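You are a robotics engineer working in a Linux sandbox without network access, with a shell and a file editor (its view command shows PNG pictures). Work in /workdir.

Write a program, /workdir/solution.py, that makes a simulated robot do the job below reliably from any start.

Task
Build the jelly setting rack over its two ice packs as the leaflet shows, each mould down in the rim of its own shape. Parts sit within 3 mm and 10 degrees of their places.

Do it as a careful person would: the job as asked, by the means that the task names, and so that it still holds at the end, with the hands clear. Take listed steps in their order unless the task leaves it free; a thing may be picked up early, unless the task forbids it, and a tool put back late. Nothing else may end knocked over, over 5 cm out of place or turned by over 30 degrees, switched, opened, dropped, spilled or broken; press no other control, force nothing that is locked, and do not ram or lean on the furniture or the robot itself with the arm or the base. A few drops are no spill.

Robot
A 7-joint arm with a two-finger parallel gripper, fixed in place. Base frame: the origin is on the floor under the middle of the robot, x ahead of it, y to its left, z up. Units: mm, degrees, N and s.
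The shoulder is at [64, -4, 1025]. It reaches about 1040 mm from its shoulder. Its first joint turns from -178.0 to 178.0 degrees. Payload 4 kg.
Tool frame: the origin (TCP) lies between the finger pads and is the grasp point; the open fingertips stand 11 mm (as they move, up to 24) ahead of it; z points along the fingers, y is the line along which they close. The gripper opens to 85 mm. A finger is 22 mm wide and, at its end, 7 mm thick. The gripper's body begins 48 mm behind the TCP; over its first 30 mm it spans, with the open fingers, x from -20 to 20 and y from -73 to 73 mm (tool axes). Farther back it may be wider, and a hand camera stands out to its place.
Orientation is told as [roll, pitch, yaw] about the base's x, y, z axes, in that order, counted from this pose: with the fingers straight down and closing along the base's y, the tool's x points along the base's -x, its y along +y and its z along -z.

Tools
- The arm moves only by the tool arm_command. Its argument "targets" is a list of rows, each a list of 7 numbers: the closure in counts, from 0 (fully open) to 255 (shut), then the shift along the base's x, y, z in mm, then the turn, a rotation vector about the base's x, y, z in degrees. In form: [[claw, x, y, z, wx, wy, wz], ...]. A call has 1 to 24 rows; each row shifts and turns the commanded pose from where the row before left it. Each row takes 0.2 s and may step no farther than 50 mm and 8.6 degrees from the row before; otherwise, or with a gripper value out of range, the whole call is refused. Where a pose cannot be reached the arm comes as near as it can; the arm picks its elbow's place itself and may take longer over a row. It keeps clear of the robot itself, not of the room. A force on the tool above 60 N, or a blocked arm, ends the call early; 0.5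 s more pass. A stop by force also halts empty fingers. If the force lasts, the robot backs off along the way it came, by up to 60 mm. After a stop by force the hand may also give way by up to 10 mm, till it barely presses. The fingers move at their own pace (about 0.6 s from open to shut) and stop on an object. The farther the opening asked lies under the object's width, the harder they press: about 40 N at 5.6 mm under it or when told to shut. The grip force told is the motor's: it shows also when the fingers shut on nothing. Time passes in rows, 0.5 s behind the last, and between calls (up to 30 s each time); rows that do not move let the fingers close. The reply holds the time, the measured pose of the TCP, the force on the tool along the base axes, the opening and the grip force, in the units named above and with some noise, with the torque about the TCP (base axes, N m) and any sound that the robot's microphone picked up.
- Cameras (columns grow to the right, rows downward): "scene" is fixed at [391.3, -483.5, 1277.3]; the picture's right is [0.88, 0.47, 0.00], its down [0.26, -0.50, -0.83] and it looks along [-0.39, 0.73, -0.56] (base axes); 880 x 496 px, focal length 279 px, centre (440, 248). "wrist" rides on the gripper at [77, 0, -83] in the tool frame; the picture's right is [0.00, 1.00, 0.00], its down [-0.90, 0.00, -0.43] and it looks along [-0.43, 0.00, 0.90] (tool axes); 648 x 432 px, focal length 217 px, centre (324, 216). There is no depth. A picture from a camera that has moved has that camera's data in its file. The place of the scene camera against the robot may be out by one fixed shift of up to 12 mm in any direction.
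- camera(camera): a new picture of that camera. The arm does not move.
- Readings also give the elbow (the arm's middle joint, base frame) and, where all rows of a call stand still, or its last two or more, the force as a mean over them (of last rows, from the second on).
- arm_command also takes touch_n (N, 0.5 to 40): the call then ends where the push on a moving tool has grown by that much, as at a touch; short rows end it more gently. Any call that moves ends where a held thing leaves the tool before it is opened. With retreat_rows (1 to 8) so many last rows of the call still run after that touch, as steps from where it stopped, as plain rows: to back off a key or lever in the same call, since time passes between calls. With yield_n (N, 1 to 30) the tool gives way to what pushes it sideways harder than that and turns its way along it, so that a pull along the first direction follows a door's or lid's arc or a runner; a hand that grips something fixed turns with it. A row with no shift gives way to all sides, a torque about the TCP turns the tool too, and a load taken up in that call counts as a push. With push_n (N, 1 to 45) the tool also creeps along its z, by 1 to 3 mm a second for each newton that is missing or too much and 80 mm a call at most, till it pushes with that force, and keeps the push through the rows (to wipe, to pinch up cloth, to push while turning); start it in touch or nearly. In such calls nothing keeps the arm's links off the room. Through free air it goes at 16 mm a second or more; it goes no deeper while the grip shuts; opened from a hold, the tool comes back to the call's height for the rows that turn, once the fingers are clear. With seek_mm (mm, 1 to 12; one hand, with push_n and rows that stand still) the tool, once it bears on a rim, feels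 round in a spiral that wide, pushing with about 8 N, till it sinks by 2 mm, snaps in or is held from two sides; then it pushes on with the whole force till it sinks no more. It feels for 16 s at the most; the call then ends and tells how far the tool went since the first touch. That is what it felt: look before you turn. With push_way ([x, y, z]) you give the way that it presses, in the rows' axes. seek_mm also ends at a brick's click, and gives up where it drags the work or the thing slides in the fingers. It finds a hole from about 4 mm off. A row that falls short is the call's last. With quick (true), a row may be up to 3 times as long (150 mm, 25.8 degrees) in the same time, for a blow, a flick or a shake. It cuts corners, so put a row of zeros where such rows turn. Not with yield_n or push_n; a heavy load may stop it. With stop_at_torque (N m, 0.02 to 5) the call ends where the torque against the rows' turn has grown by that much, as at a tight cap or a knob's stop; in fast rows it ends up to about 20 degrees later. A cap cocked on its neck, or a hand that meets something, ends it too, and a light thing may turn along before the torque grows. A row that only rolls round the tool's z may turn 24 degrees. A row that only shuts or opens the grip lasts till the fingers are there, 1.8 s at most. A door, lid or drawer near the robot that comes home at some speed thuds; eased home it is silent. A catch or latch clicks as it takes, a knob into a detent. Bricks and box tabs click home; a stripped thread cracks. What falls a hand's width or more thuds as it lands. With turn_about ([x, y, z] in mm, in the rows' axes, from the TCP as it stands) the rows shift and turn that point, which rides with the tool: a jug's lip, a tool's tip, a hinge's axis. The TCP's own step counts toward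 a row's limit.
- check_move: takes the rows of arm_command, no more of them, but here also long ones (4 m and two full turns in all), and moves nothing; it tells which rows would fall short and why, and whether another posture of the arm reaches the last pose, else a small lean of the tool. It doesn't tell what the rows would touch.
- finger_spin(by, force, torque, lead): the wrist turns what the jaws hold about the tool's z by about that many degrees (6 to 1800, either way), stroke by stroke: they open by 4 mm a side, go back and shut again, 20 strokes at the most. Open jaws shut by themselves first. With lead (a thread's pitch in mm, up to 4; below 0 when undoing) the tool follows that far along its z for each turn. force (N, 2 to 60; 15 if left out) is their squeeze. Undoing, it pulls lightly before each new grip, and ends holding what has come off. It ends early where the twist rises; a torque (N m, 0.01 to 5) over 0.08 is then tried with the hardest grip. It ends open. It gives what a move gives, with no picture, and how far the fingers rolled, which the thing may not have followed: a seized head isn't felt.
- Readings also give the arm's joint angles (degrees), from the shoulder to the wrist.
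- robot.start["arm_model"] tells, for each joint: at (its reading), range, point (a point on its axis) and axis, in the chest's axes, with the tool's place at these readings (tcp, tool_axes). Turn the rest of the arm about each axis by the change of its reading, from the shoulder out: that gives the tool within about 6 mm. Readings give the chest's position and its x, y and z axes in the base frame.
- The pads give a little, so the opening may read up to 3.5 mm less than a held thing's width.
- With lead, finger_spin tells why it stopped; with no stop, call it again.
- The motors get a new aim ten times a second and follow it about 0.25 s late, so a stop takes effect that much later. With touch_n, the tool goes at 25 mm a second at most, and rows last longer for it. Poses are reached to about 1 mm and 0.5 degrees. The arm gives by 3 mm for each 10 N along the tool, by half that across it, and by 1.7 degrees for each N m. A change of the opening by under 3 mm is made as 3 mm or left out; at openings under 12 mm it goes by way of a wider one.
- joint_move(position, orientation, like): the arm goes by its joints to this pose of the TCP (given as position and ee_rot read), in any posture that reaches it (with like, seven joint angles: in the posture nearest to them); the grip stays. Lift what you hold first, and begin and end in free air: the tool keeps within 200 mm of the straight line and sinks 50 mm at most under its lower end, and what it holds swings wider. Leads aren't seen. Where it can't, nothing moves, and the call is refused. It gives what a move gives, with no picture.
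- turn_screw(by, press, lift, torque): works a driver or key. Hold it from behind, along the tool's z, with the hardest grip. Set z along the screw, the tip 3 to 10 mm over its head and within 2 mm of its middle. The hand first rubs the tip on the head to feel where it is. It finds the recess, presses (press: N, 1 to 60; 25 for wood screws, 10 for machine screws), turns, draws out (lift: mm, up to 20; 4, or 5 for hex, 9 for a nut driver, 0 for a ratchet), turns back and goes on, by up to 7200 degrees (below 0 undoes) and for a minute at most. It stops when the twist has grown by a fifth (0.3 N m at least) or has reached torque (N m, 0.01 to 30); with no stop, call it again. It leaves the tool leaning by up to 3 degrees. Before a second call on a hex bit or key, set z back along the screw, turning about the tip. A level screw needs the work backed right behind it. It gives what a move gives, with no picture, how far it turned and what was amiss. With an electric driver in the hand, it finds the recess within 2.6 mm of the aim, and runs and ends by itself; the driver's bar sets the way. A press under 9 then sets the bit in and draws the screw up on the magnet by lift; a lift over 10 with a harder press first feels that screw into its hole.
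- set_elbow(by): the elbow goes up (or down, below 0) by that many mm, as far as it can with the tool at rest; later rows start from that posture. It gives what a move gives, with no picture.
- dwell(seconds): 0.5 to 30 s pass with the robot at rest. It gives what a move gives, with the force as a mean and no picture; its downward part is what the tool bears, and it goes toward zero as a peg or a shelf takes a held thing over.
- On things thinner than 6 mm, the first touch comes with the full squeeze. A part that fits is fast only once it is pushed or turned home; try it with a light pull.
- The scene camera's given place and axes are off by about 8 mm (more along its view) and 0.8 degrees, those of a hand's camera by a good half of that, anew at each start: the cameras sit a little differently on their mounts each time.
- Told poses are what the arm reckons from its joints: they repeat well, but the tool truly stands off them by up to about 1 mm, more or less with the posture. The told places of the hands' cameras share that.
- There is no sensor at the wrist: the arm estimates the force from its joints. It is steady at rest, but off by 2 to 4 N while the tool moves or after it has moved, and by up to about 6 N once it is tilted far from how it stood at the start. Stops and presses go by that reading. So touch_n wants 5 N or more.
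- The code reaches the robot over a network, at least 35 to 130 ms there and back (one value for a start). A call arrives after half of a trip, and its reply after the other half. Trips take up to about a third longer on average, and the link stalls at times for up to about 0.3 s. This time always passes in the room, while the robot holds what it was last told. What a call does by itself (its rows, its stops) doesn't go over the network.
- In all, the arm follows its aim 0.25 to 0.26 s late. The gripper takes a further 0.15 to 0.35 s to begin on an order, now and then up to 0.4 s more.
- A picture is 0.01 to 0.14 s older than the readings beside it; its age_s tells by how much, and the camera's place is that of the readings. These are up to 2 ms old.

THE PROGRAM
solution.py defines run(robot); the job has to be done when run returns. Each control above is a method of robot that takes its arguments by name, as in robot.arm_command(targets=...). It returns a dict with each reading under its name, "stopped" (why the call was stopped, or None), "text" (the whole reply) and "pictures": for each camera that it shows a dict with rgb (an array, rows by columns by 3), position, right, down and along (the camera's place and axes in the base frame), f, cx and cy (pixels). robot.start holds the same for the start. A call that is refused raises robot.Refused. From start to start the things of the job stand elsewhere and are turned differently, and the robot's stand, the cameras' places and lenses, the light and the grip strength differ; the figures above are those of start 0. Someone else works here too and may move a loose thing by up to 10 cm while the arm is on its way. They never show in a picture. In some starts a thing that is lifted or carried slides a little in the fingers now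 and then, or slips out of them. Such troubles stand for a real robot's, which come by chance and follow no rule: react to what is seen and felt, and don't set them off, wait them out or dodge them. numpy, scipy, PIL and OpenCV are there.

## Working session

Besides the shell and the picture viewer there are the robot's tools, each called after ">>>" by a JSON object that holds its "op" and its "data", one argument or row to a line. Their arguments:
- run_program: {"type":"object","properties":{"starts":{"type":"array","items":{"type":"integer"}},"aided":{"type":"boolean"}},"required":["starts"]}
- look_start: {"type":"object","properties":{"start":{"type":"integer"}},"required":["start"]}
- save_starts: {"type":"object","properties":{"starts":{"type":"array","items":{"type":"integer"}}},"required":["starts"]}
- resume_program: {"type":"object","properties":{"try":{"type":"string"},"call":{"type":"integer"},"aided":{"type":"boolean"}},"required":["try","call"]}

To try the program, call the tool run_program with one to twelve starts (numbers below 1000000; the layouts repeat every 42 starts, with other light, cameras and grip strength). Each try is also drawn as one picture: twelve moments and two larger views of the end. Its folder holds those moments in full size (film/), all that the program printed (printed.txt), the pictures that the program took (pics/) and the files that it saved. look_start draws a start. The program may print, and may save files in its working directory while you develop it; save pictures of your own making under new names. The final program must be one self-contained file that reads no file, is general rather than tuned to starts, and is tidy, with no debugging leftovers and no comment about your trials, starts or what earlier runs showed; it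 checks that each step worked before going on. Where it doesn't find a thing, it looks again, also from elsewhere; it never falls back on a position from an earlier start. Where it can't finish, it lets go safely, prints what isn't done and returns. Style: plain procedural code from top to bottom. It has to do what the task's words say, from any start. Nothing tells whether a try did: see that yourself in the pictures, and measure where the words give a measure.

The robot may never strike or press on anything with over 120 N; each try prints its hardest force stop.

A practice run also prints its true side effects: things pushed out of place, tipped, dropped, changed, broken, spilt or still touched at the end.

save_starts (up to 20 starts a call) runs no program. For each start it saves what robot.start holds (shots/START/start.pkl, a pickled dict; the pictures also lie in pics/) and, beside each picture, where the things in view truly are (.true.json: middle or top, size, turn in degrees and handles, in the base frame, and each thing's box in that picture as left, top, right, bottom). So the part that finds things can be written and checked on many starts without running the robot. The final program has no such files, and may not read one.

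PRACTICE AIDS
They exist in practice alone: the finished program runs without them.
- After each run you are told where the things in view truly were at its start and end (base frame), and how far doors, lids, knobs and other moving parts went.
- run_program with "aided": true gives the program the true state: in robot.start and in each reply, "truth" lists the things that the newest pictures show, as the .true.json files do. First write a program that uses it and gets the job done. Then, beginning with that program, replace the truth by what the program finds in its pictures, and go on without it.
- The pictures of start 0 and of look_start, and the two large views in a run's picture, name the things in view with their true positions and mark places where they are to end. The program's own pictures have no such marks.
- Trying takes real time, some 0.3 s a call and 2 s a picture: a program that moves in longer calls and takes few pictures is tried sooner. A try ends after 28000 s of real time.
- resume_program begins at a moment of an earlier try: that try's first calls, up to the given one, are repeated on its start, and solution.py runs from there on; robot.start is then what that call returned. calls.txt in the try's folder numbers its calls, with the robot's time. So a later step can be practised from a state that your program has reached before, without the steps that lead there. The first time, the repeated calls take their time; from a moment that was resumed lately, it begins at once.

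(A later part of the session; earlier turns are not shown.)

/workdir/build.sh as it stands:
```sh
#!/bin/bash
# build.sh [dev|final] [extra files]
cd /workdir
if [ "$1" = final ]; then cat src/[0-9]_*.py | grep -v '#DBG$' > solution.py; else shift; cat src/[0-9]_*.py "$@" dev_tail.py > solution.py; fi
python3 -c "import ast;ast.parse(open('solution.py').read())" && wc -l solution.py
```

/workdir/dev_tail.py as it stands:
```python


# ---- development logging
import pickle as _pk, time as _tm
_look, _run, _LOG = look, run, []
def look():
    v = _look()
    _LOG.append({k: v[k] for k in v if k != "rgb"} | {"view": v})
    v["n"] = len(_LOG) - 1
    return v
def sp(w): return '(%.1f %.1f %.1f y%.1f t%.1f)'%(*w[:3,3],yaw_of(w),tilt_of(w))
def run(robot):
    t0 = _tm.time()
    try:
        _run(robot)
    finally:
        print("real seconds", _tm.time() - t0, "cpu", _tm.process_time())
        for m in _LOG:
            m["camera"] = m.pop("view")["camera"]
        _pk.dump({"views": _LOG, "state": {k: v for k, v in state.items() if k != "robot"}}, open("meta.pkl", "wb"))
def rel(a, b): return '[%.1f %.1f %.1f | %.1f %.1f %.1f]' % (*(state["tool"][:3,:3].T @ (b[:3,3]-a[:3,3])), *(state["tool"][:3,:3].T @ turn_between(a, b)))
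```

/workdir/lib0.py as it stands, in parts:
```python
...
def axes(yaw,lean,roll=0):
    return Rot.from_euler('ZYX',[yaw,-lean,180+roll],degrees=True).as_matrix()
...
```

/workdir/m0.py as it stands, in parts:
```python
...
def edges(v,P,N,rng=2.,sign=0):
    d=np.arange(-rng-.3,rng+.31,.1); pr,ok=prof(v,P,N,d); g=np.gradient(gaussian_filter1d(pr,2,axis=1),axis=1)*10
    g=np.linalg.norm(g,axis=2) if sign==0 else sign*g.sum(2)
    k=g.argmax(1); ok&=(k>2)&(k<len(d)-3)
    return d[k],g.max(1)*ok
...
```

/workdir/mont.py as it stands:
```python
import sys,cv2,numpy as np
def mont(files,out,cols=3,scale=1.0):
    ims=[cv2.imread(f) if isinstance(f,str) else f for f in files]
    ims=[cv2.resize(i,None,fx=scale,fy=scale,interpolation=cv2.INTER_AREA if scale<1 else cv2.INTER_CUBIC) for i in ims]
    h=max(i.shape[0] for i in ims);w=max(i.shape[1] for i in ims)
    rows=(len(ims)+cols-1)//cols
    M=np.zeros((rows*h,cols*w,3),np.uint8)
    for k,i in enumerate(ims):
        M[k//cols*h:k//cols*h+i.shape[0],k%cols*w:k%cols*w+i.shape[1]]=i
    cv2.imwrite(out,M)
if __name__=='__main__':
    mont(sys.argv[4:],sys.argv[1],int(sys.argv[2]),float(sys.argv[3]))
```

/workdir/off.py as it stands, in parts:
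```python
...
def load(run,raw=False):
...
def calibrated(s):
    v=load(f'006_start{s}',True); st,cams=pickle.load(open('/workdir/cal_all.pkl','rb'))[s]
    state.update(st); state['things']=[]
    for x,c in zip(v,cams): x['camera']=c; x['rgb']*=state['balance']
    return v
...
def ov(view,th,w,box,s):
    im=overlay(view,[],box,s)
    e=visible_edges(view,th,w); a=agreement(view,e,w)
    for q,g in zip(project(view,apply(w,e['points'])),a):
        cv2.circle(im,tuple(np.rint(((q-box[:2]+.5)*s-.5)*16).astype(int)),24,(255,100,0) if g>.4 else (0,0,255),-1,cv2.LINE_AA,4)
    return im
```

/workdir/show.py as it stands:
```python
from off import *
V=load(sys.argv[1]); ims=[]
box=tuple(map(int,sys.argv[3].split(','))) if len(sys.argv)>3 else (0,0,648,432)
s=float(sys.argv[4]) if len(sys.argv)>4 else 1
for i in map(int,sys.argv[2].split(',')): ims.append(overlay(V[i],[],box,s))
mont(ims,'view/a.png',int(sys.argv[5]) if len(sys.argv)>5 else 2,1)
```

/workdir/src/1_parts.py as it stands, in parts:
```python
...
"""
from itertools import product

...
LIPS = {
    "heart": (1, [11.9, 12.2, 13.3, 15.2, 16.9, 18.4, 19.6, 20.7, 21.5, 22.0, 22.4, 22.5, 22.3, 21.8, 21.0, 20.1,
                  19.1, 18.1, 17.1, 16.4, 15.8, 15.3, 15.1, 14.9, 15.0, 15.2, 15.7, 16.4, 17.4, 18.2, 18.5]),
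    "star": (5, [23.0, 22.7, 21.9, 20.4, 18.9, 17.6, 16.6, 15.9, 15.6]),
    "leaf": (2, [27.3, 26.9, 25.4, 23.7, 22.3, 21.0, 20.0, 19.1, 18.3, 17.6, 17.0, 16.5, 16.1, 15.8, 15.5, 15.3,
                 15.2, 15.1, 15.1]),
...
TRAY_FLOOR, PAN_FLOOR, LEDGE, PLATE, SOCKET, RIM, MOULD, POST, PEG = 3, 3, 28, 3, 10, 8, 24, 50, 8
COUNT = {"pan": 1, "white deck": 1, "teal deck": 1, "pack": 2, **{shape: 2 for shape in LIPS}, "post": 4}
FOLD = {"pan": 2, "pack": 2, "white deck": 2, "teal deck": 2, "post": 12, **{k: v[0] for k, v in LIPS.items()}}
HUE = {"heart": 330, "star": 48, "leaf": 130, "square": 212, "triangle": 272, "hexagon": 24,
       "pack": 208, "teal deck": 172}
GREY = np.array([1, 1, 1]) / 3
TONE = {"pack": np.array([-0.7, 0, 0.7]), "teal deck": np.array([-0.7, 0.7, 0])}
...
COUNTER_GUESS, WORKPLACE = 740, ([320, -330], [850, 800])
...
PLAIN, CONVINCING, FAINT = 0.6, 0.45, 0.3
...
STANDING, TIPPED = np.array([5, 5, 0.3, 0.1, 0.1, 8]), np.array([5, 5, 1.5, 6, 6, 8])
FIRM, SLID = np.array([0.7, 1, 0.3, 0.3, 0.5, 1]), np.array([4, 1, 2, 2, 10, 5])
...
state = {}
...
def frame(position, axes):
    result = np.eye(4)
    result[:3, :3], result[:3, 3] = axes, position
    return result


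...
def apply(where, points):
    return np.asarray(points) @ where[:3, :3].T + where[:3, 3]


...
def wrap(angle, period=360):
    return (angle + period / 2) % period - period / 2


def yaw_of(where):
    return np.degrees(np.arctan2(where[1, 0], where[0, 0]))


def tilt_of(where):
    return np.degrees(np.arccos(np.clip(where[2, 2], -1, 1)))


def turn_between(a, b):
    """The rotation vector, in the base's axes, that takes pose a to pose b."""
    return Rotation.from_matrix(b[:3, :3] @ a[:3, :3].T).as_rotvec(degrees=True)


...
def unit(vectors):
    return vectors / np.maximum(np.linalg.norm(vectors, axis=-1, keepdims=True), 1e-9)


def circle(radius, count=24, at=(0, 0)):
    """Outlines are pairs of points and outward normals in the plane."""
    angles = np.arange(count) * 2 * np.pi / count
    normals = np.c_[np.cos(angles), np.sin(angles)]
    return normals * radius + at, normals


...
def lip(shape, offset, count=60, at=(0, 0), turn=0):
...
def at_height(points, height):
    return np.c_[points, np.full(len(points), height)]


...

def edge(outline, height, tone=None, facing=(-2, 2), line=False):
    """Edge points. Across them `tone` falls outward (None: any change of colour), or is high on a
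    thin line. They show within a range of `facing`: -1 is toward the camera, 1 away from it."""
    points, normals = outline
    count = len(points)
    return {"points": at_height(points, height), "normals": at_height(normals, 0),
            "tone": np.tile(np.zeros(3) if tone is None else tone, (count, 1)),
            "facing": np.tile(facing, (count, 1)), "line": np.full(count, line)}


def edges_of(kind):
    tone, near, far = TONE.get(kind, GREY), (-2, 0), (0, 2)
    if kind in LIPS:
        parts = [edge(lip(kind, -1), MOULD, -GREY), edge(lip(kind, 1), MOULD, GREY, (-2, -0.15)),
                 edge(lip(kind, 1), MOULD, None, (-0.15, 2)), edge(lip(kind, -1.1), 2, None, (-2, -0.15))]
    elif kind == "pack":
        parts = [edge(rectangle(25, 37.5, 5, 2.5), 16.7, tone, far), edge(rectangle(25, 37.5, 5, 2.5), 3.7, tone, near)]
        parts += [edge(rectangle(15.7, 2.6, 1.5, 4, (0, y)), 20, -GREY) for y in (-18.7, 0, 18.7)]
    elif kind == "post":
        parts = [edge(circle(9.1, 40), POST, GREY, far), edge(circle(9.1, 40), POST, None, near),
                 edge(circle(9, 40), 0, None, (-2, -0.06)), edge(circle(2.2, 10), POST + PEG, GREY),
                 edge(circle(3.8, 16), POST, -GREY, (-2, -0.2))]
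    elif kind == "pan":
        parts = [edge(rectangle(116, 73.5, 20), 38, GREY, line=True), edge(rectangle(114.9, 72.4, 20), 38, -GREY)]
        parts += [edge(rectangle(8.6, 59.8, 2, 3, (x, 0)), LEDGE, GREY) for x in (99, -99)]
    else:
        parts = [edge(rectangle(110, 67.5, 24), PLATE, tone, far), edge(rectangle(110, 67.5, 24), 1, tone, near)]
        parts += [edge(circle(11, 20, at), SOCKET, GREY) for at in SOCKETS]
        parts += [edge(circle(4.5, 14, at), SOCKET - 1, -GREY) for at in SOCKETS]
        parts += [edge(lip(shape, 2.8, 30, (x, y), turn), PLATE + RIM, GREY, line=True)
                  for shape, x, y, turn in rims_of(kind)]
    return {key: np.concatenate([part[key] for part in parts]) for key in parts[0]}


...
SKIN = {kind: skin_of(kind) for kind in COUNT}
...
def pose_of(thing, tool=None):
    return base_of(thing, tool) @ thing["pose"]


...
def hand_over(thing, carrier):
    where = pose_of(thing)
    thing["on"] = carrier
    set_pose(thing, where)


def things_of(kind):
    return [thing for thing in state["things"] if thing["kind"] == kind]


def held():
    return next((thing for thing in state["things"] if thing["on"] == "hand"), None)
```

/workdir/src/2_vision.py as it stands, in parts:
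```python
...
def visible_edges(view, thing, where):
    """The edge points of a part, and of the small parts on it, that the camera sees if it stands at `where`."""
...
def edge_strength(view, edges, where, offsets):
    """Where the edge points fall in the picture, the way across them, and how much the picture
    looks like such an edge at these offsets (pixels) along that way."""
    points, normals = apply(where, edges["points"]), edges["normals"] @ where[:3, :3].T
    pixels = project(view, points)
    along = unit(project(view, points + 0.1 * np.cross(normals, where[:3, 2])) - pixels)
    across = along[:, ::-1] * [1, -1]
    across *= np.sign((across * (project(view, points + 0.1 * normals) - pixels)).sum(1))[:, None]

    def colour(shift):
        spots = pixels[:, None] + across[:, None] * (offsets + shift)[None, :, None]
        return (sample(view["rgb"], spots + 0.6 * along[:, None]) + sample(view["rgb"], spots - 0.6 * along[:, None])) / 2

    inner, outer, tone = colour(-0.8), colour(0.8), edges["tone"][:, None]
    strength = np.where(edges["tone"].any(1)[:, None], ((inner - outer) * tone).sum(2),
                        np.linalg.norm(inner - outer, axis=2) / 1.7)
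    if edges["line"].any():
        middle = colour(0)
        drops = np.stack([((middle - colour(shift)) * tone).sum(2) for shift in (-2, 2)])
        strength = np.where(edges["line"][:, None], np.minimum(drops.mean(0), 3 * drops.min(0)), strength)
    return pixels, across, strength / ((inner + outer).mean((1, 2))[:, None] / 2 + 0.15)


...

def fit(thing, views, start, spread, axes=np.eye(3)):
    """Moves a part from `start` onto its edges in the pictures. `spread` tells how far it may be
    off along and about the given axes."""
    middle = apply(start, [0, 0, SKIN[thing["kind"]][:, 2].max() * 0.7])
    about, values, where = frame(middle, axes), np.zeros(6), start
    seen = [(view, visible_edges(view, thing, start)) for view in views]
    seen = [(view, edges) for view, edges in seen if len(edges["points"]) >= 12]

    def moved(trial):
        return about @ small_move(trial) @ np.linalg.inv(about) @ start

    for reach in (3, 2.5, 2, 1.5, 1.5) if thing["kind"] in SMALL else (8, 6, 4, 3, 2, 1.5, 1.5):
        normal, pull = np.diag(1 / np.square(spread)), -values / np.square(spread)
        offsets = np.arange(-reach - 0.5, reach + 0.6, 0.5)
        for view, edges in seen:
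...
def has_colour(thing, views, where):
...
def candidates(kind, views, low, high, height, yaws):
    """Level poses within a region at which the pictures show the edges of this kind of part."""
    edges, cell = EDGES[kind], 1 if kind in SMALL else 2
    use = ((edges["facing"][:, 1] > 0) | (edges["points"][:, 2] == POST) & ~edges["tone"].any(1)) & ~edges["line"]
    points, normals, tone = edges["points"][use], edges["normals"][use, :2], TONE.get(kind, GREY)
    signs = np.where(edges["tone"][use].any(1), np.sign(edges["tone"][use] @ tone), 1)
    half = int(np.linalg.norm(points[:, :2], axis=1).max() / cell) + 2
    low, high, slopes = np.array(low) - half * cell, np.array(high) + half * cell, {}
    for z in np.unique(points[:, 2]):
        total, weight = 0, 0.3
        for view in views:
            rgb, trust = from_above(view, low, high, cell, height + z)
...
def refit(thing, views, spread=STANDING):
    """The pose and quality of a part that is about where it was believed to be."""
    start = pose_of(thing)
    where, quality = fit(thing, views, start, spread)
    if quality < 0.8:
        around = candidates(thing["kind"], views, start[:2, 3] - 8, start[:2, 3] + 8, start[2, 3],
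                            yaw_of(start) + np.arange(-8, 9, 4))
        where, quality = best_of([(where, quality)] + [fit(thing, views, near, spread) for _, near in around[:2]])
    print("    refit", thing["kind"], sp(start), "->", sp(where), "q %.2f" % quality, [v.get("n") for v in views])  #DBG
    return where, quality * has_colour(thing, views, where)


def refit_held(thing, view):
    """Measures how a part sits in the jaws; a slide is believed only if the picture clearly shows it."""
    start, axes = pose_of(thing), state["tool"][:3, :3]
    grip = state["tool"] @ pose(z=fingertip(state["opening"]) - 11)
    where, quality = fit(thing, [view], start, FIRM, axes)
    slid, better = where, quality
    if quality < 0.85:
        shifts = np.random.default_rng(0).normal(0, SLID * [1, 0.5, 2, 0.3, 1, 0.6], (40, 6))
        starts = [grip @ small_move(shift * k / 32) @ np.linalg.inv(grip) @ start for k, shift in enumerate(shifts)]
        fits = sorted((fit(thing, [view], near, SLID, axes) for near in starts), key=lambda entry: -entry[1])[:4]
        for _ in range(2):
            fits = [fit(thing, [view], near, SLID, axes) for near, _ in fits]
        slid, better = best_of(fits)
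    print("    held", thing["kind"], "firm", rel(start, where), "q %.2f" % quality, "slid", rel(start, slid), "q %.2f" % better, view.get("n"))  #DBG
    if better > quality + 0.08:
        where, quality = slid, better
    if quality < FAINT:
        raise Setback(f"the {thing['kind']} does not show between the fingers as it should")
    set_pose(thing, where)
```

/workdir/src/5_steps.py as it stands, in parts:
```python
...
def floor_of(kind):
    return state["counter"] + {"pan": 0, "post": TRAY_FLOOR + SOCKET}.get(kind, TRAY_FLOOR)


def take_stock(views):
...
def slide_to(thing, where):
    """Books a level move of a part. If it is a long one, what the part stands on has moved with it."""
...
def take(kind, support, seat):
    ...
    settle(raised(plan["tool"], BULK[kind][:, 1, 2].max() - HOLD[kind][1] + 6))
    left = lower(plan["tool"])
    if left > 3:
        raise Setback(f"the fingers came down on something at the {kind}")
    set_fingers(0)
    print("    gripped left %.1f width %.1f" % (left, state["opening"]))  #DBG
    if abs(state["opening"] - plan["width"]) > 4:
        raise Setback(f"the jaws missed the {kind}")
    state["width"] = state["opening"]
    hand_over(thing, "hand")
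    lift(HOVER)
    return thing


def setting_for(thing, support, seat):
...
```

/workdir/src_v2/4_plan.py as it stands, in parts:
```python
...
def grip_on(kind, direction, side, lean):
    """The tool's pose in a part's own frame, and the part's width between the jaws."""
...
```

```bash
cd /workdir && cat > ed.py <<'E'
def sub(f,a,b,cnt=1):
    s=open(f).read(); assert a in s,(f,a); open(f,'w').write(s.replace(a,b,cnt))
def between(f,a,b,new):
    s=open(f).read(); i=s.index(a); j=s.index(b,i) if b else len(s); open(f,'w').write(s[:i]+new+s[j:])
P,V,M,L,S=['/workdir/src/%s.py'%n for n in ('1_parts','2_vision','3_motion','4_plan','5_steps')]
E
python3 - <<'E'
from ed import *
between(P,'def edge(','    elif kind == "pack":','''def edge(outline, height, tone=None, facing=(-2, 2), line=False, tint=(0, 0, 0)):
    """Edge points. Across them `tone` falls outward, or is high on a thin line; with no tone, any
    change of colour counts in which `tint` does not rise. They show within a range of `facing`:
    -1 is toward the camera, 1 away from it."""
    points, normals = outline
    count = len(points)
    return {"points": at_height(points, height), "normals": at_height(normals, 0),
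            "tone": np.tile(np.zeros(3) if tone is None else tone, (count, 1)), "tint": np.tile(tint, (count, 1)),
            "facing": np.tile(facing, (count, 1)), "line": np.full(count, line)}


def tint_of(kind):
    colour = np.array(hsv_to_rgb(HUE[kind] / 360, 1, 1))
    return unit(colour - colour.mean())


def edges_of(kind):
    tone, near, far = TONE.get(kind, GREY), (-2, 0), (0, 2)
    if kind in LIPS:
        parts = [edge(lip(kind, -1), MOULD, -GREY), edge(lip(kind, 1), MOULD, None, (-2, -0.15)),
                 edge(lip(kind, 1), MOULD, None, (-0.15, 2), tint=tint_of(kind)),
                 edge(lip(kind, -1), 2, None, (-2, -0.15), tint=tint_of(kind))]
''')
sub(P,'from itertools import product','from colorsys import hsv_to_rgb\nfrom itertools import product')
sub(P,'''edge(circle(9.1, 40), POST, GREY, far), edge(circle(9.1, 40), POST, None, near),
                 edge(circle(9, 40), 0, None, (-2, -0.06)), edge(circle(2.2, 10), POST + PEG, GREY),
                 edge(circle(3.8, 16), POST, -GREY, (-2, -0.2))]''','''edge(circle(9.1, 40), POST), edge(circle(9, 40), 0, None, (-2, -0.06)),
                 edge(circle(2.2, 10), POST + PEG), edge(circle(3.8, 16), POST, None, (-2, 0.1))]''')
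sub(V,'''    strength = np.where(edges["tone"].any(1)[:, None], ((inner - outer) * tone).sum(2),
                        np.linalg.norm(inner - outer, axis=2) / 1.7)
''','''    fading = ((unit(inner + 0.05) - unit(outer + 0.05)) * edges["tint"][:, None]).sum(2)
    gate = np.where(edges["tint"].any(1)[:, None], np.clip(fading / 0.03 - 0.3, 0, 1), 1)
    strength = np.where(edges["tone"].any(1)[:, None], ((inner - outer) * tone).sum(2),
                        gate * np.linalg.norm(inner - outer, axis=2) / 1.7)
''')
sub(V,'''def fit(thing, views, start, spread, axes=np.eye(3)):
    """Moves a part from `start` onto its edges in the pictures. `spread` tells how far it may be
    off along and about the given axes."""
    middle = apply(start, [0, 0, SKIN[thing["kind"]][:, 2].max() * 0.7])
    about, values, where = frame(middle, axes), np.zeros(6), start
    seen = [(view, visible_edges(view, thing, start)) for view in views]
''','''def fit(thing, views, start, spread):
    """Moves a part from `start` onto its edges in the pictures. `spread` tells how far it may be
    off along and about the base's axes, or the tool's if it is held."""
    middle, in_hand = apply(start, [0, 0, SKIN[thing["kind"]][:, 2].max() * 0.7]), thing["on"] == "hand"
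    about, values, where = frame(middle, state["tool"][:3, :3] if in_hand else np.eye(3)), np.zeros(6), start
    seen = [(view, visible_edges(view, thing, pose_of(thing) if in_hand else start)) for view in views]
''')
s=open(V).read().replace(', FIRM, axes)',', FIRM)').replace(', SLID, axes)',', SLID)').replace('start, axes = pose_of(thing), state["tool"][:3, :3]','start = pose_of(thing)'); open(V,'w').write(s)
sub(V,'''    use = ((edges["facing"][:, 1] > 0) | (edges["points"][:, 2] == POST) & ~edges["tone"].any(1)) & ~edges["line"]''',
'''    use = (edges["facing"][:, 1] > 0.5) & ~edges["line"]''')
E
cat > t7.py <<'E'
from off import *
V=load('007_start3')
ims=[]
for kind,d,lean,side,i in (('leaf',90,5,1,25),('leaf',90,5,1,26),('leaf',90,5,1,29),('leaf',90,5,1,30),('heart',135,10,-1,33),('post',0,15,1,41)):
        v=V[i]; state.update(tool=v['tool'],opening=v['opening'])
        g,w=grip_on(kind,d,side,lean)
        th={'kind':kind,'on':'hand','pose':np.linalg.inv(g)}; state['things']=[th]
        box=(284,195,364,320) if kind!='post' else (284,175,364,300)
        a=ov(v,th,pose_of(th),box,3.4)
        refit_held(th,v)
        ims.append(np.vstack([a,ov(v,th,pose_of(th),box,3.4)]))
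mont(ims,'view/a.png',6,1)
E
python3 t7.py
```

```text
    held leaf firm [-0.6 -0.2 -0.0 | 0.0 -0.1 0.6] q 0.51 slid [-5.1 -0.7 0.6 | 0.1 -7.4 2.3] q 0.74 None
    held leaf firm [-0.8 -0.4 -0.2 | 0.0 -0.2 0.5] q 0.62 slid [-4.8 0.6 -1.4 | -2.3 -7.8 -0.9] q 0.80 None
    held leaf firm [0.4 -0.4 0.4 | 0.0 0.2 -0.5] q 0.72 slid [-2.7 0.7 2.8 | -2.9 -2.9 -0.1] q 0.82 None
    held leaf firm [0.1 -0.5 0.4 | 0.0 0.3 -0.5] q 0.67 slid [-5.4 0.6 4.2 | -3.3 -14.3 -0.2] q 0.80 None
    held heart firm [-0.3 0.4 0.2 | 0.0 0.3 0.1] q 0.32 slid [-3.2 0.6 -0.1 | -2.2 -4.3 2.3] q 0.64 None
    held post firm [-0.2 -0.2 0.3 | -0.1 0.1 -0.4] q 0.71 slid [-3.0 -0.9 3.9 | 0.2 0.4 0.8] q 0.75 None
```

View /workdir/view/a.png

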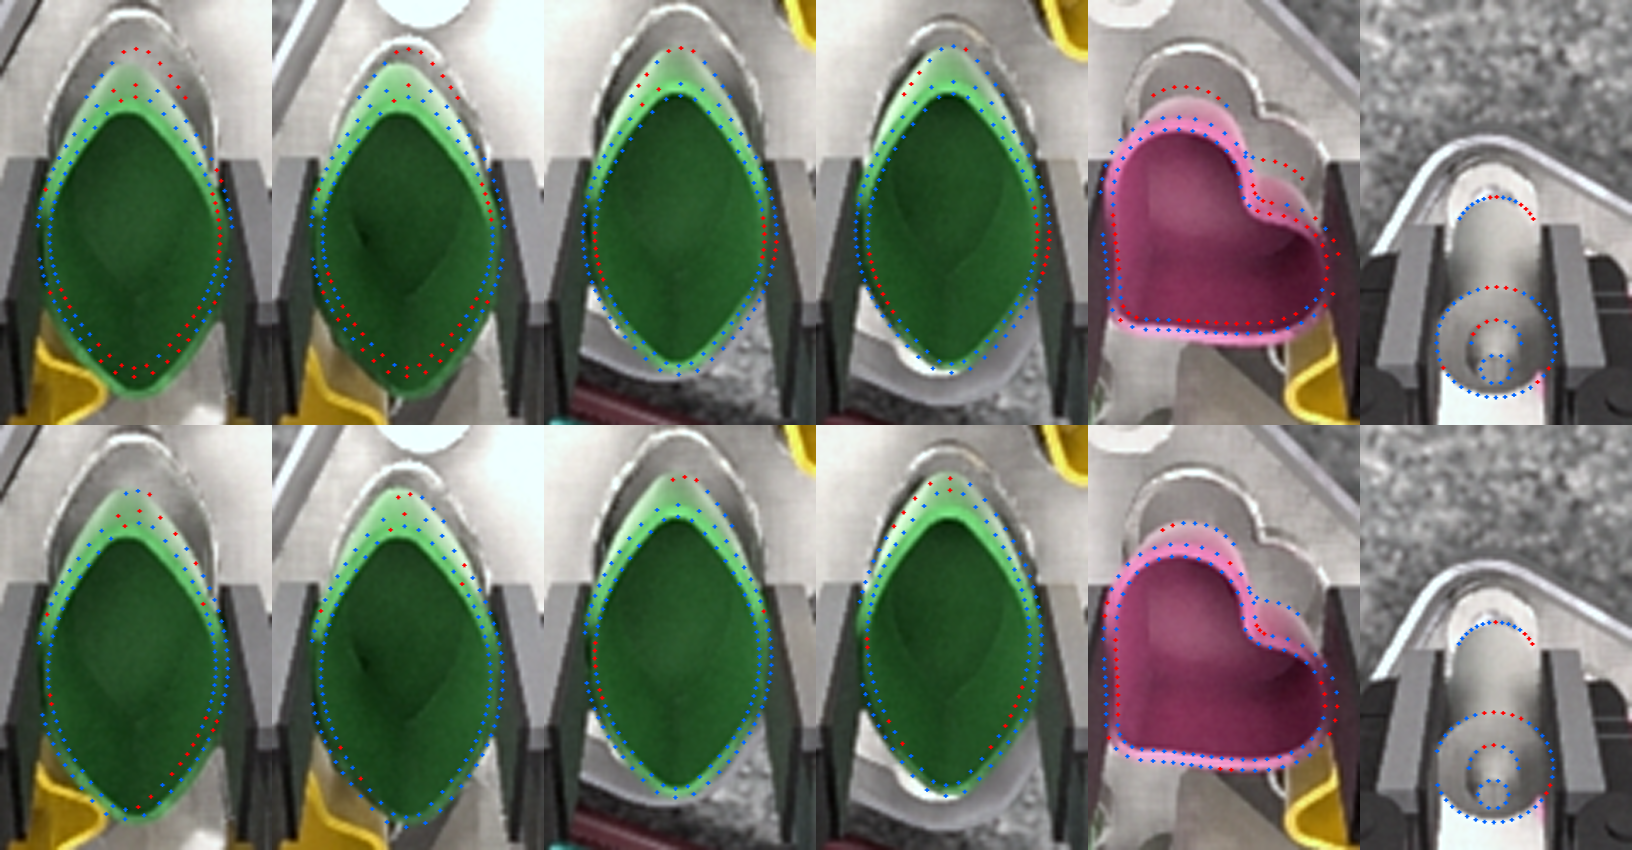

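```bash
cd /workdir && python3 - <<'E'
from ed import *
sub(S,'''    state["width"] = state["opening"]
    hand_over(thing, "hand")
''','''    state["width"] = state["opening"]
    where, quality = refit(thing, [look()])
    if quality > FAINT:
        slide_to(thing, where)
    hand_over(thing, "hand")
''')
sub(V,'if better > quality + 0.08:','if better > quality + 0.15:')
open('/workdir/dev_tail.py','w').write('''

# ---- development logging
import pickle as _pk, time as _tm
_look, _run, _LOG, _LAST = look, run, [], {}
def _snap():
    ths = state["things"]
    ix = lambda o: o if o is None or isinstance(o, str) else next(i for i, t in enumerate(ths) if t is o)
    return [(t["kind"], ix(t["on"]), t["pose"].copy()) for t in ths]
def look():
    v = _look()
    _LOG.append({k: v[k] for k in v if k != "rgb"} | {"view": v, "truth": _LAST.get("truth"), "things": _snap(), "time": _LAST.get("time")})
    v["n"] = len(_LOG) - 1
    h = held()
    if h and _LAST.get("truth"):
        tr = _LAST["truth"]; tr = tr["things"] if isinstance(tr, dict) else tr
        pts = SKIN[h["kind"]]; w = pose_of(h)
        c = apply(w, (pts.min(0) + pts.max(0)) / 2)
        t = min(tr, key=lambda t: np.linalg.norm(np.array(t["centre"]) - c))
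        print("    TRUE", t["name"], (state["tool"][:3, :3].T @ (np.array(t["centre"]) - c)).round(1), "yaw %.0f" % wrap(t["yaw"] - yaw_of(w), 360 / FOLD[h["kind"]] if h["kind"] != "heart" else 90), "tilt", t["tilt"], "mine %.1f" % tilt_of(w), v["n"])
    return v
class _Spy:
    def __init__(s, r): s.r = r
    def __getattr__(s, n):
        f = getattr(s.r, n)
        if n != "camera": return f
        def g(**k):
            r = f(**k); _LAST.update(truth=r.get("truth"), time=r.get("time")); return r
        return g
def sp(w): return '(%.1f %.1f %.1f y%.1f t%.1f)'%(*w[:3,3],yaw_of(w),tilt_of(w))
def run(robot):
    t0 = _tm.time()
    try:
        _run(_Spy(robot))
    finally:
        print("real seconds", _tm.time() - t0, "cpu", _tm.process_time(), "sim", _LAST.get("time"))
        for m in _LOG:
            m["camera"] = m.pop("view")["camera"]
        _pk.dump({"views": _LOG, "state": {k: v for k, v in state.items() if k != "robot"}}, open("meta.pkl", "wb"))
def rel(a, b): return '[%.1f %.1f %.1f | %.1f %.1f %.1f]' % (*(state["tool"][:3,:3].T @ (b[:3,3]-a[:3,3])), *(state["tool"][:3,:3].T @ turn_between(a, b)))
''')
open('/workdir/off.py','a').write('''
def restore(v):
    ths=[{'kind':k,'on':o,'pose':p.copy()} for k,o,p in v['things']]
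    for t in ths:
        if isinstance(t['on'],int): t['on']=ths[t['on']]
    state.update(things=ths,tool=v['tool'],opening=v['opening'])
''')
E
cat t5.py; time python3 t5.py 0 3 2>&1 | tail -8 | cut -c1-200
```

```text
from off import *
import io,contextlib
out={}
for s in (0,1,2,3,5,7,9,10,12,14,16,18):
    v=calibrated(s); state['tool']=v[-1]['tool']; t=time.time()
    with contextlib.redirect_stdout(io.StringIO()): take_stock(v)
    T=truth(s); bad=[]
    for th in state['things']:
        d=min(np.linalg.norm(c[:2]-th['pose'][:2,3]) for n,c,y in T)
        if d>6: bad.append((th['kind'],th['pose'][:2,3].round().tolist()))
    print(s,len(state['things']),'%.0fs'%(time.time()-t),bad,flush=True)
    out[s]=state['things']
pickle.dump(out,open('stock.pkl','wb'))
5 19 34s [('hexagon', [713.0, -122.0]), ('post', [524.0, 176.0]), ('post', [483.0, 217.0]), ('post', [523.0, 218.0]), ('post', [484.0, 175.0])]
7 20 32s [('hexagon', [778.0, -182.0]), ('post', [550.0, 160.0]), ('post', [510.0, 160.0]), ('post', [510.0, 117.0]), ('post', [550.0, 118.0])]
9 19 35s [('hexagon', [775.0, -114.0]), ('post', [559.0, 211.0]), ('post', [515.0, 174.0]), ('post', [555.0, 170.0]), ('post', [519.0, 215.0])]
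10 20 35s [('hexagon', [614.0, -48.0]), ('post', [398.0, 265.0]), ('post', [358.0, 268.0]), ('post', [394.0, 222.0]), ('post', [355.0, 226.0])]
12 19 31s [('hexagon', [670.0, -70.0]), ('post', [439.0, 272.0]), ('post', [399.0, 271.0]), ('post', [440.0, 229.0]), ('post', [400.0, 228.0])]
14 19 30s [('hexagon', [665.0, -178.0]), ('post', [407.0, 161.0]), ('post', [448.0, 120.0]), ('post', [447.0, 162.0]), ('post', [408.0, 119.0])]
16 18 35s [('hexagon', [778.0, -228.0]), ('post', [497.0, 110.0]), ('post', [499.0, 68.0]), ('post', [537.0, 113.0]), ('post', [539.0, 71.0])]
18 19 32s [('hexagon', [788.0, -175.0]), ('post', [526.0, 171.0]), ('post', [562.0, 126.0]), ('post', [523.0, 129.0]), ('post', [566.0, 168.0])]
real	6m42.276s
user	6m46.939s
sys	0m13.037s
```

```bash
cd /workdir && cat > t5.py <<'E'
from off import *
import io,contextlib
for s in map(int,sys.argv[1:]):
    v=calibrated(s); state['tool']=v[-1]['tool']; t=time.time(); qs={}
    _find=find
    def find(th,*a):
        r=_find(th,*a); qs[th['kind']]=[round(float(q),2) for _,q in r]; return r
    with contextlib.redirect_stdout(io.StringIO()): take_stock(v)
    find=_find
    print(s,len(state['things']),'%.0fs'%(time.time()-t),'missing',[k for k in COUNT if len(things_of(k))<COUNT[k]],qs,flush=True)
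E
export OMP_NUM_THREADS=1 OPENBLAS_NUM_THREADS=1; python3 t5.py 16 & python3 t5.py 5; wait
```

```text
5 19 36s missing ['heart'] {}
16 18 36s missing ['heart', 'hexagon'] {}
```

```bash
cd /workdir && cat > t7.py <<'E'
from off import *
for s in (16,):
  v=calibrated(s); state['tool']=v[-1]['tool']
  for kind in ('heart','hexagon','star','post'):
    th={'kind':kind,'on':None}
    for sc,st in candidates(kind,v,*WORKPLACE,floor_of(kind),[0] if kind=='post' else np.arange(0,360/FOLD[kind],8))[:5]:
        w,q=fit(th,v,st,STANDING); print(kind,'%.2f'%sc,sp(w),'%.2f'%q,has_colour(th,v,w))
E
python3 t7.py
```

```text
heart 0.69 (618.2 -90.3 742.6 y5.0 t0.0) 0.37 True
heart 0.69 (543.5 -96.7 742.6 y5.3 t0.0) 0.38 True
heart 0.47 (693.2 -156.2 742.8 y-39.6 t0.0) 0.22 False
heart 0.46 (767.8 -149.9 742.8 y-38.9 t0.0) 0.27 False
heart 0.46 (699.9 -161.9 742.6 y140.6 t0.0) 0.14 False
hexagon 0.71 (621.9 -165.3 742.6 y4.8 t0.0) 0.45 True
hexagon 0.60 (777.7 -227.7 742.4 y5.1 t0.0) 0.57 True
hexagon 0.30 (769.0 -69.8 742.7 y35.0 t0.0) 0.03 False
hexagon 0.28 (550.9 -163.6 742.6 y32.6 t0.0) -0.01 False
hexagon 0.26 (537.7 -172.4 742.7 y35.3 t0.0) -0.06 False
star 0.66 (690.3 -84.3 742.5 y4.8 t0.0) 0.51 True
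star 0.45 (553.3 -246.3 742.9 y4.6 t0.0) 0.62 True
star 0.20 (705.8 -238.6 742.8 y17.6 t0.0) -0.02 False
star 0.20 (767.1 -76.4 742.5 y64.1 t0.0) -0.12 False
star 0.19 (630.8 -244.0 742.7 y16.3 t0.0) -0.10 False
post 0.72 (496.7 110.4 752.6 y-0.0 t0.0) 0.84 True
post 0.72 (536.8 112.6 752.7 y-0.1 t0.1) 0.81 True
post 0.71 (538.9 70.6 752.7 y-0.1 t0.0) 0.78 True
post 0.71 (498.9 68.5 752.7 y-0.0 t0.1) 0.85 True
post 0.50 (749.7 373.1 752.7 y0.0 t0.0) 0.29 False
```

```bash
cd /workdir && python3 - <<'E'
from ed import *
sub(V,'''    fading = ((unit(inner + 0.05) - unit(outer + 0.05)) * edges["tint"][:, None]).sum(2)
''','''    fading = (np.array([inner - outer, unit(inner + 0.05) - unit(outer + 0.05)]) * edges["tint"][:, None]).sum(3).max(0)
''')
E
python3 t7.py
```

```text
heart 0.69 (618.2 -90.4 742.7 y4.9 t0.0) 0.92 True
heart 0.69 (543.4 -96.7 742.7 y4.9 t0.0) 0.90 True
heart 0.47 (693.3 -156.2 742.7 y-39.4 t0.0) 0.23 False
heart 0.46 (767.8 -149.9 742.8 y-39.1 t0.0) 0.27 False
heart 0.46 (699.9 -161.9 742.6 y140.6 t0.0) 0.14 False
hexagon 0.71 (621.9 -165.3 742.6 y4.7 t0.0) 0.98 True
hexagon 0.60 (777.6 -227.6 742.6 y5.1 t0.0) 0.87 True
hexagon 0.30 (769.0 -69.8 742.7 y35.0 t0.0) 0.03 False
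hexagon 0.28 (550.9 -163.5 742.6 y32.8 t0.0) -0.01 False
hexagon 0.26 (537.7 -172.4 742.7 y35.3 t0.0) -0.06 False
star 0.66 (690.3 -84.3 742.6 y4.8 t0.0) 0.95 True
star 0.45 (553.3 -246.4 742.8 y4.8 t0.0) 0.90 True
star 0.20 (705.7 -238.6 742.7 y17.4 t0.0) 0.13 False
star 0.20 (767.1 -76.4 742.5 y64.1 t0.0) -0.12 False
star 0.19 (631.1 -244.0 742.7 y16.4 t0.0) -0.05 False
post 0.72 (496.7 110.4 752.6 y-0.0 t0.0) 0.84 True
post 0.72 (536.8 112.6 752.7 y-0.1 t0.1) 0.81 True
post 0.71 (538.9 70.6 752.7 y-0.1 t0.0) 0.78 True
post 0.71 (498.9 68.5 752.7 y-0.0 t0.1) 0.85 True
post 0.50 (749.7 373.1 752.7 y0.0 t0.0) 0.29 False
```

```bash
cd /workdir && ./build.sh dev
```

```text
1155 solution.py
```

>>> {"op": "run_program", "data": {
  "starts": [3],
  "aided": true
}}

```text
start 3: the program ran to its end; ended at 400 s after 232 calls; force stops 0; side effects: none; picture: runs/008_start3/film.png
truly, at the start (base frame, mm): ice pan middle [671.0, 285.0, 759.0], turned -99.0 degrees; flat ice pack middle [493.0, 363.0, 753.0], turned -91.0 degrees; flat ice pack middle [491.0, 287.0, 753.0], turned -91.0 degrees; mould deck middle [526.0, 580.0, 761.0], turned -93.0 degrees; deep heart mould middle [566.0, 12.0, 755.0], turned -84.0 degrees; deep heart mould middle [492.0, 4.0, 755.0], turned -84.0 degrees; deep star mould middle [509.0, -145.0, 755.0], turned -84.0 degrees; deep star mould middle [641.0, 20.0, 755.0], turned -84.0 degrees; deep leaf mould middle [656.0, -129.0, 755.0], turned -84.0 degrees; deep leaf mould middle [582.0, -137.0, 755.0], turned -84.0 degrees; mould deck middle [681.0, 572.0, 761.0], turned -93.0 degrees; deep square mould middle [722.0, -46.0, 755.0], turned -84.0 degrees; deep square mould middle [648.0, -54.0, 755.0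], turned -84.0 degrees; deep triangle mould middle [503.0, -70.0, 755.0], turned -84.0 degrees; deep triangle mould middle [718.0, 29.0, 755.0], turned -84.0 degrees; deep hexagon mould middle [573.0, -62.0, 755.0], turned -84.0 degrees
truly, at the end (base frame, mm): ice pan middle [671.0, 285.0, 759.0], turned -99.0 degrees; mould deck middle [671.0, 285.0, 786.0], turned -98.0 degrees; deep heart mould middle [626.0, 233.0, 783.0], turned 81.0 degrees; deep heart mould middle [716.0, 337.0, 783.0], turned -98.0 degrees; deep star mould middle [636.0, 292.0, 783.0], turned -62.0 degrees; deep star mould middle [709.0, 279.0, 783.0], turned -98.0 degrees; deep leaf mould middle [642.0, 349.0, 783.0], turned -98.0 degrees; deep leaf mould middle [698.0, 223.0, 783.0], turned -99.0 degrees; mould deck middle [681.0, 572.0, 761.0], turned -93.0 degrees; deep square mould middle [722.0, -46.0, 755.0], turned -84.0 degrees; deep square mould middle [656.0, 2.0, 755.0], turned -81.0 degrees; deep triangle mould middle [503.0, -70.0, 755.0], turned -84.0 degrees; deep triangle mould middle [718.0, 29.0, 755.0], turned -84.0 degrees; deep hexagon mould middle [573.0, -62.0, 755.0], turned -84.0 degrees; deep hexagon mould middle [731.0, -120.0, 755.0], turned -84.0 degrees; rack leg middle [469.0, 211.0, 778.0], turned -91.0 degrees
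2 t0.4) -> (737.7 373.5 778.7 y-16.2 t2.3) q 0.79 [51, 52]
  CHECK post [-1.6  0.8  0.5] turn 0.0 tilt 2.3 q 0.79
    refit post (738.6 375.3 777.7 y-8.2 t0.4) -> (738.9 375.2 778.2 y-16.2 t0.0) q 0.78 [51, 52]
STEP post (629.8 390.9 778.2 y81.7 t0.0)
  plan post cost 0.1 width 18.0 open 32.0
    travel [507.4 168.2 842.2] [60.  5.  0.] reach 474 miss 0.7 [-1.9, 38.4, -31.3, 100.4, 23.5, 43.7, 20.1]
    refit post (507.8 168.9 753.2 y-0.1 t0.0) -> (507.6 169.1 753.1 y-0.1 t0.0) q 0.73 [53]
    refit post (508.8 210.2 753.2 y-0.1 t0.0) -> (508.8 210.7 753.4 y-0.1 t0.0) q 0.59 [53]
    nearby post (508.8 210.2 753.2 y-0.1 t0.0) -> (508.8 210.7 753.2 y-0.0 t0.0) q 0.58
    refit post (469.1 211.6 753.2 y-0.0 t0.0) -> (469.0 212.0 753.4 y-0.0 t0.0) q 0.69 [53]
    gripped left 0.1 width 17.5
    refit post (507.6 169.1 753.2 y-0.1 t0.0) -> (507.6 169.2 753.2 y-0.1 t0.1) q 0.71 [54]
    travel [629.8 390.5 843.4] [52. -0.  0.] reach 703 miss 0.7 [28.5, 66.3, -23.1, 34.4, 21.2, 81.5, 10.3]
    TRUE deep leaf mould [-25.2  35.1  36.7] yaw 0 tilt 0 mine 0.2 55
    held post firm [-0.1 -0.0 0.2 | -0.1 -0.1 0.0] q 0.68 slid [-0.7 0.0 1.3 | -0.1 0.4 0.8] q 0.69 55
    refit white deck (670.0 286.0 768.2 y81.7 t0.0) -> (670.3 286.3 768.2 y81.7 t0.0) q 0.89 [55]
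    lowered left -0.3 [-0.1  0.5 -0.3] [ 0.1  0.1 -0.1]
    refit white deck (670.3 286.3 768.2 y81.7 t0.0) -> (670.2 286.0 768.3 y81.6 t0.0) q 0.90 [56]
    refit post (630.0 391.7 777.9 y-8.5 t0.1) -> (631.4 393.9 779.6 y-8.5 t2.3) q 0.73 [56]
  CHECK post [ 3.1 -0.9  1.5] turn 0.0 tilt 2.3 q 0.73
    travel [526.4 395.7 890.2] [10. 18.  0.] reach 555 miss 1.3 [39.2, 39.9, -10.4, 81.8, 23.6, 46.8, -51.6]
    travel [594.5 296.6 890.2] [60. 18.  0.] reach 555 miss 1.2 [2.5, 44.8, -38.0, 82.9, 23.5, 44.5, 17.0]
    refit white deck (670.2 286.0 768.2 y81.6 t0.0) -> (670.0 285.8 768.3 y81.6 t0.0) q 0.87 [57, 58]
    refit post (630.0 391.7 777.9 y-8.5 t0.1) -> (627.0 390.6 778.1 y-8.5 t3.1) q 0.60 [57, 58]
  CHECK post [-0.5  2.8 -0.1] turn 0.0 tilt 3.1 q 0.60
Trying again: the post does not sit in its place.
    travel [504.9 330.  967. ] [ 5. 18.  0.] reach 531 miss 0.5 [31.6, 28.5, -16.5, 88.1, 24.1, 52.8, -52.7]
    travel [565.3 226.1 967. ] [55. 18.  0.] reach 530 miss 0.2 [-6.8, 32.9, -40.0, 87.9, 15.3, 50.4, 21.4]
Not done: no recovery yet.
    travel [566.7 278.6 935.9] [10. 20.  0.] reach 520 miss 0.7 [23.0, 31.0, -15.1, 91.1, 24.1, 42.6, -40.1]
real seconds 355.7259430885315 cpu 66.690682248 sim None
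```

```bash
cd /workdir && grep -E "TRUE|held|CHECK|lowered|gripped|REPLY|nearby|found post" runs/008_start3/printed.txt | cut -c1-150; python3 show.py 008_start3 50,51,52,56,57,58 174,100,474,340 2 3
```

```text
  found post (508.8 215.2 753.2 y-0.1 t0.0)
  found post (507.8 173.3 753.2 y-0.1 t0.0)
  found post (467.9 174.2 753.2 y-0.1 t0.0)
  found post (468.9 215.7 753.2 y-0.0 t0.0)
    gripped left -0.5 width 50.2
    TRUE flat ice pack [0.1 1.1 0.5] yaw -0 tilt 0 mine 0.3 10
    held pack firm [-0.4 -0.2 0.4 | 0.1 -0.6 0.1] q 0.92 slid [-0.4 -0.2 0.4 | 0.1 -0.6 0.1] q 0.92 10
    REPLY 96.2 stopped in row 6: the force on the tool changed by as much as was asked; the commanded pose now lies on the row's line, as far along as
    lowered left 2.2 [0.1 0.9 2.2] [ 0.1  0.3 -0. ]
  CHECK pack [ 0.   1.2 -0.7] turn 0.2 tilt 0.2 q 0.91
    gripped left -0.2 width 50.2
    TRUE flat ice pack [0.3 0.7 0.1] yaw 0 tilt 0 mine 0.2 14
    held pack firm [-0.3 0.0 0.2 | 0.1 -0.4 0.3] q 0.93 slid [-0.3 0.0 0.2 | 0.1 -0.4 0.3] q 0.93 14
    nearby pan (670.4 285.9 740.2 y81.4 t0.0) -> (670.0 285.7 740.2 y81.4 t0.0) q 0.56
    REPLY 118.6 stopped in row 7: the force on the tool changed by as much as was asked; the commanded pose now lies on the row's line, as far along a
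    lowered left 2.1 [-0.  -0.   2.1] [ 0.   0.1 -0.1]
  CHECK pack [-0.   1.  -0.8] turn 0.4 tilt 0.6 q 0.89
    gripped left -0.4 width 7.9
    TRUE mould deck [-0.5  0.3  0.1] yaw -0 tilt 0 mine 0.2 18
    held white deck firm [-0.1 0.1 0.1 | 0.1 -0.2 -0.0] q 0.63 slid [-0.1 0.2 0.1 | 0.3 -0.2 -0.0] q 0.63 18
    TRUE mould deck [-1.   0.2  0.1] yaw -1 tilt 0 mine 0.1 19
    held white deck firm [-0.1 0.2 -0.1 | -0.0 0.1 -0.0] q 0.26 slid [0.4 0.2 -3.3 | 0.0 -1.8 0.1] q 0.47 19
    REPLY 151.7 stopped in row 6: the force on the tool changed by as much as was asked; the commanded pose now lies on the row's line, as far along a
    lowered left 3.1 [-0.2  0.9  3.1] [-0.5  0.1  0.1]
    TRUE mould deck [-1.1  0.4  3.6] yaw -1 tilt 1 mine 0.4 20
    held white deck firm [-0.0 0.8 0.2 | -0.1 -0.7 -0.4] q 0.48 slid [-0.5 -0.3 3.2 | 0.3 0.5 0.1] q 0.69 20
    lowered left -0.0 [ 0.3  0.2 -0. ] [-0.   0.3  0.1]
  CHECK white deck [-0.4 -0.  -0. ] turn 0.2 tilt 0.1 q 0.68
    gripped left 0.1 width 43.9
    TRUE deep star mould [-0.9  1.3  2.4] yaw -19 tilt 0 mine 0.4 24
    held star firm [-0.6 0.4 0.9 | 0.0 0.3 -0.1] q 0.94 slid [-0.6 0.4 0.9 | 0.0 0.3 -0.1] q 0.94 24
    nearby white deck (670.0 285.8 768.2 y81.5 t0.0) -> (669.7 285.3 768.2 y81.4 t0.0) q 0.58
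    lowered left -1.1 [ 0.  -0.2 -1.1] [0.  0.  0.1]
  CHECK star [0.8 0.3 0.8] turn 0.1 tilt 1.8 q 0.95
    gripped left -0.4 width 43.9
    TRUE deep star mould [0.2 1.3 0. ] yaw -18 tilt 0 mine 0.2 28
    held star firm [-0.0 0.3 0.0 | 0.1 -0.3 0.0] q 0.95 slid [-0.0 0.3 0.0 | 0.1 -0.3 0.0] q 0.95 28
    lowered left -0.0 [-0.6  0.4 -0. ] [-0.1 -0.2 -0.1]
  CHECK star [ 0.2 -0.9 -0.7] turn 0.1 tilt 1.0 q 0.93
    gripped left -0.6 width 31.7
    TRUE deep leaf mould [ 1.1  0.2 -0.4] yaw -30 tilt 0 mine 0.2 32
    held leaf firm [0.0 0.1 0.1 | 0.0 0.1 -0.1] q 0.77 slid [-1.5 0.9 3.3 | -0.6 -0.1 -2.8] q 0.80 32
    lowered left -0.3 [-0.5  0.4 -0.3] [ 0.   0.1 -0.4]
  CHECK leaf [-1.  -0.9 -0.6] turn -0.4 tilt 1.0 q 0.95
    gripped left 0.2 width 31.7
    TRUE deep leaf mould [0.8 0.6 1.4] yaw -29 tilt 1 mine 0.1 36
    held leaf firm [0.5 0.2 0.5 | 0.1 0.4 -0.1] q 0.79 slid [-1.2 0.9 4.0 | -0.1 0.4 -2.3] q 0.83 36
    lowered left -0.0 [-0.2  0.1 -0. ] [ 0.   0.1 -0.2]
  CHECK leaf [ 0.8  0.1 -0.6] turn 0.5 tilt 0.7 q 0.95
    gripped left -0.3 width 38.9
    TRUE deep heart mould [-0.2  0.   0.7] yaw 0 tilt 0 mine 0.3 40
    held heart firm [-0.2 -0.2 0.4 | -0.1 0.1 0.3] q 0.82 slid [-0.9 0.0 1.1 | -0.8 -0.4 0.1] q 0.82 40
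    lowered left -0.7 [-0.3  0.1 -0.7] [-0.2 -0.2  0.1]
  CHECK heart [ 0.2 -0.6 -1.4] turn 0.1 tilt 1.1 q 0.88
    nearby square (647.4 -53.2 743.2 y6.4 t0.0) -> (655.8 2.7 743.2 y8.5 t0.0) q 0.96
    gripped left -0.6 width 36.0
    TRUE deep heart mould [-0.   0.2  0.6] yaw -0 tilt 0 mine 0.3 44
    held heart firm [0.8 -0.2 0.4 | 0.1 0.0 -0.0] q 0.88 slid [0.8 -0.2 0.4 | 0.1 0.0 -0.0] q 0.88 44
    lowered left -0.6 [-0.2 -0.2 -0.6] [-0.1  0.1 -0.1]
  CHECK heart [-0.  -1.3 -0.1] turn -0.5 tilt 2.5 q 0.93
    gripped left -0.1 width 18.2
    TRUE deep heart mould [-44.4  26.5  28. ] yaw 1 tilt 0 mine 0.4 49
    held post firm [-0.5 -0.4 0.2 | 0.1 0.1 0.2] q 0.70 slid [-1.7 -0.7 1.6 | 0.4 0.1 -0.3] q 0.72 49
    lowered left -0.4 [ 0.5  0.2 -0.4] [-0.1  0.4  0.2]
  CHECK post [ 1.4 -2.  -0.2] turn 0.0 tilt 2.2 q 0.65
  CHECK post [-1.6  0.8  0.5] turn 0.0 tilt 2.3 q 0.79
    nearby post (508.8 210.2 753.2 y-0.1 t0.0) -> (508.8 210.7 753.2 y-0.0 t0.0) q 0.58
    gripped left 0.1 width 17.5
    TRUE deep leaf mould [-25.2  35.1  36.7] yaw 0 tilt 0 mine 0.2 55
    held post firm [-0.1 -0.0 0.2 | -0.1 -0.1 0.0] q 0.68 slid [-0.7 0.0 1.3 | -0.1 0.4 0.8] q 0.69 55
    lowered left -0.3 [-0.1  0.5 -0.3] [ 0.1  0.1 -0.1]
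  CHECK post [ 3.1 -0.9  1.5] turn 0.0 tilt 2.3 q 0.73
  CHECK post [-0.5  2.8 -0.1] turn 0.0 tilt 3.1 q 0.60
```

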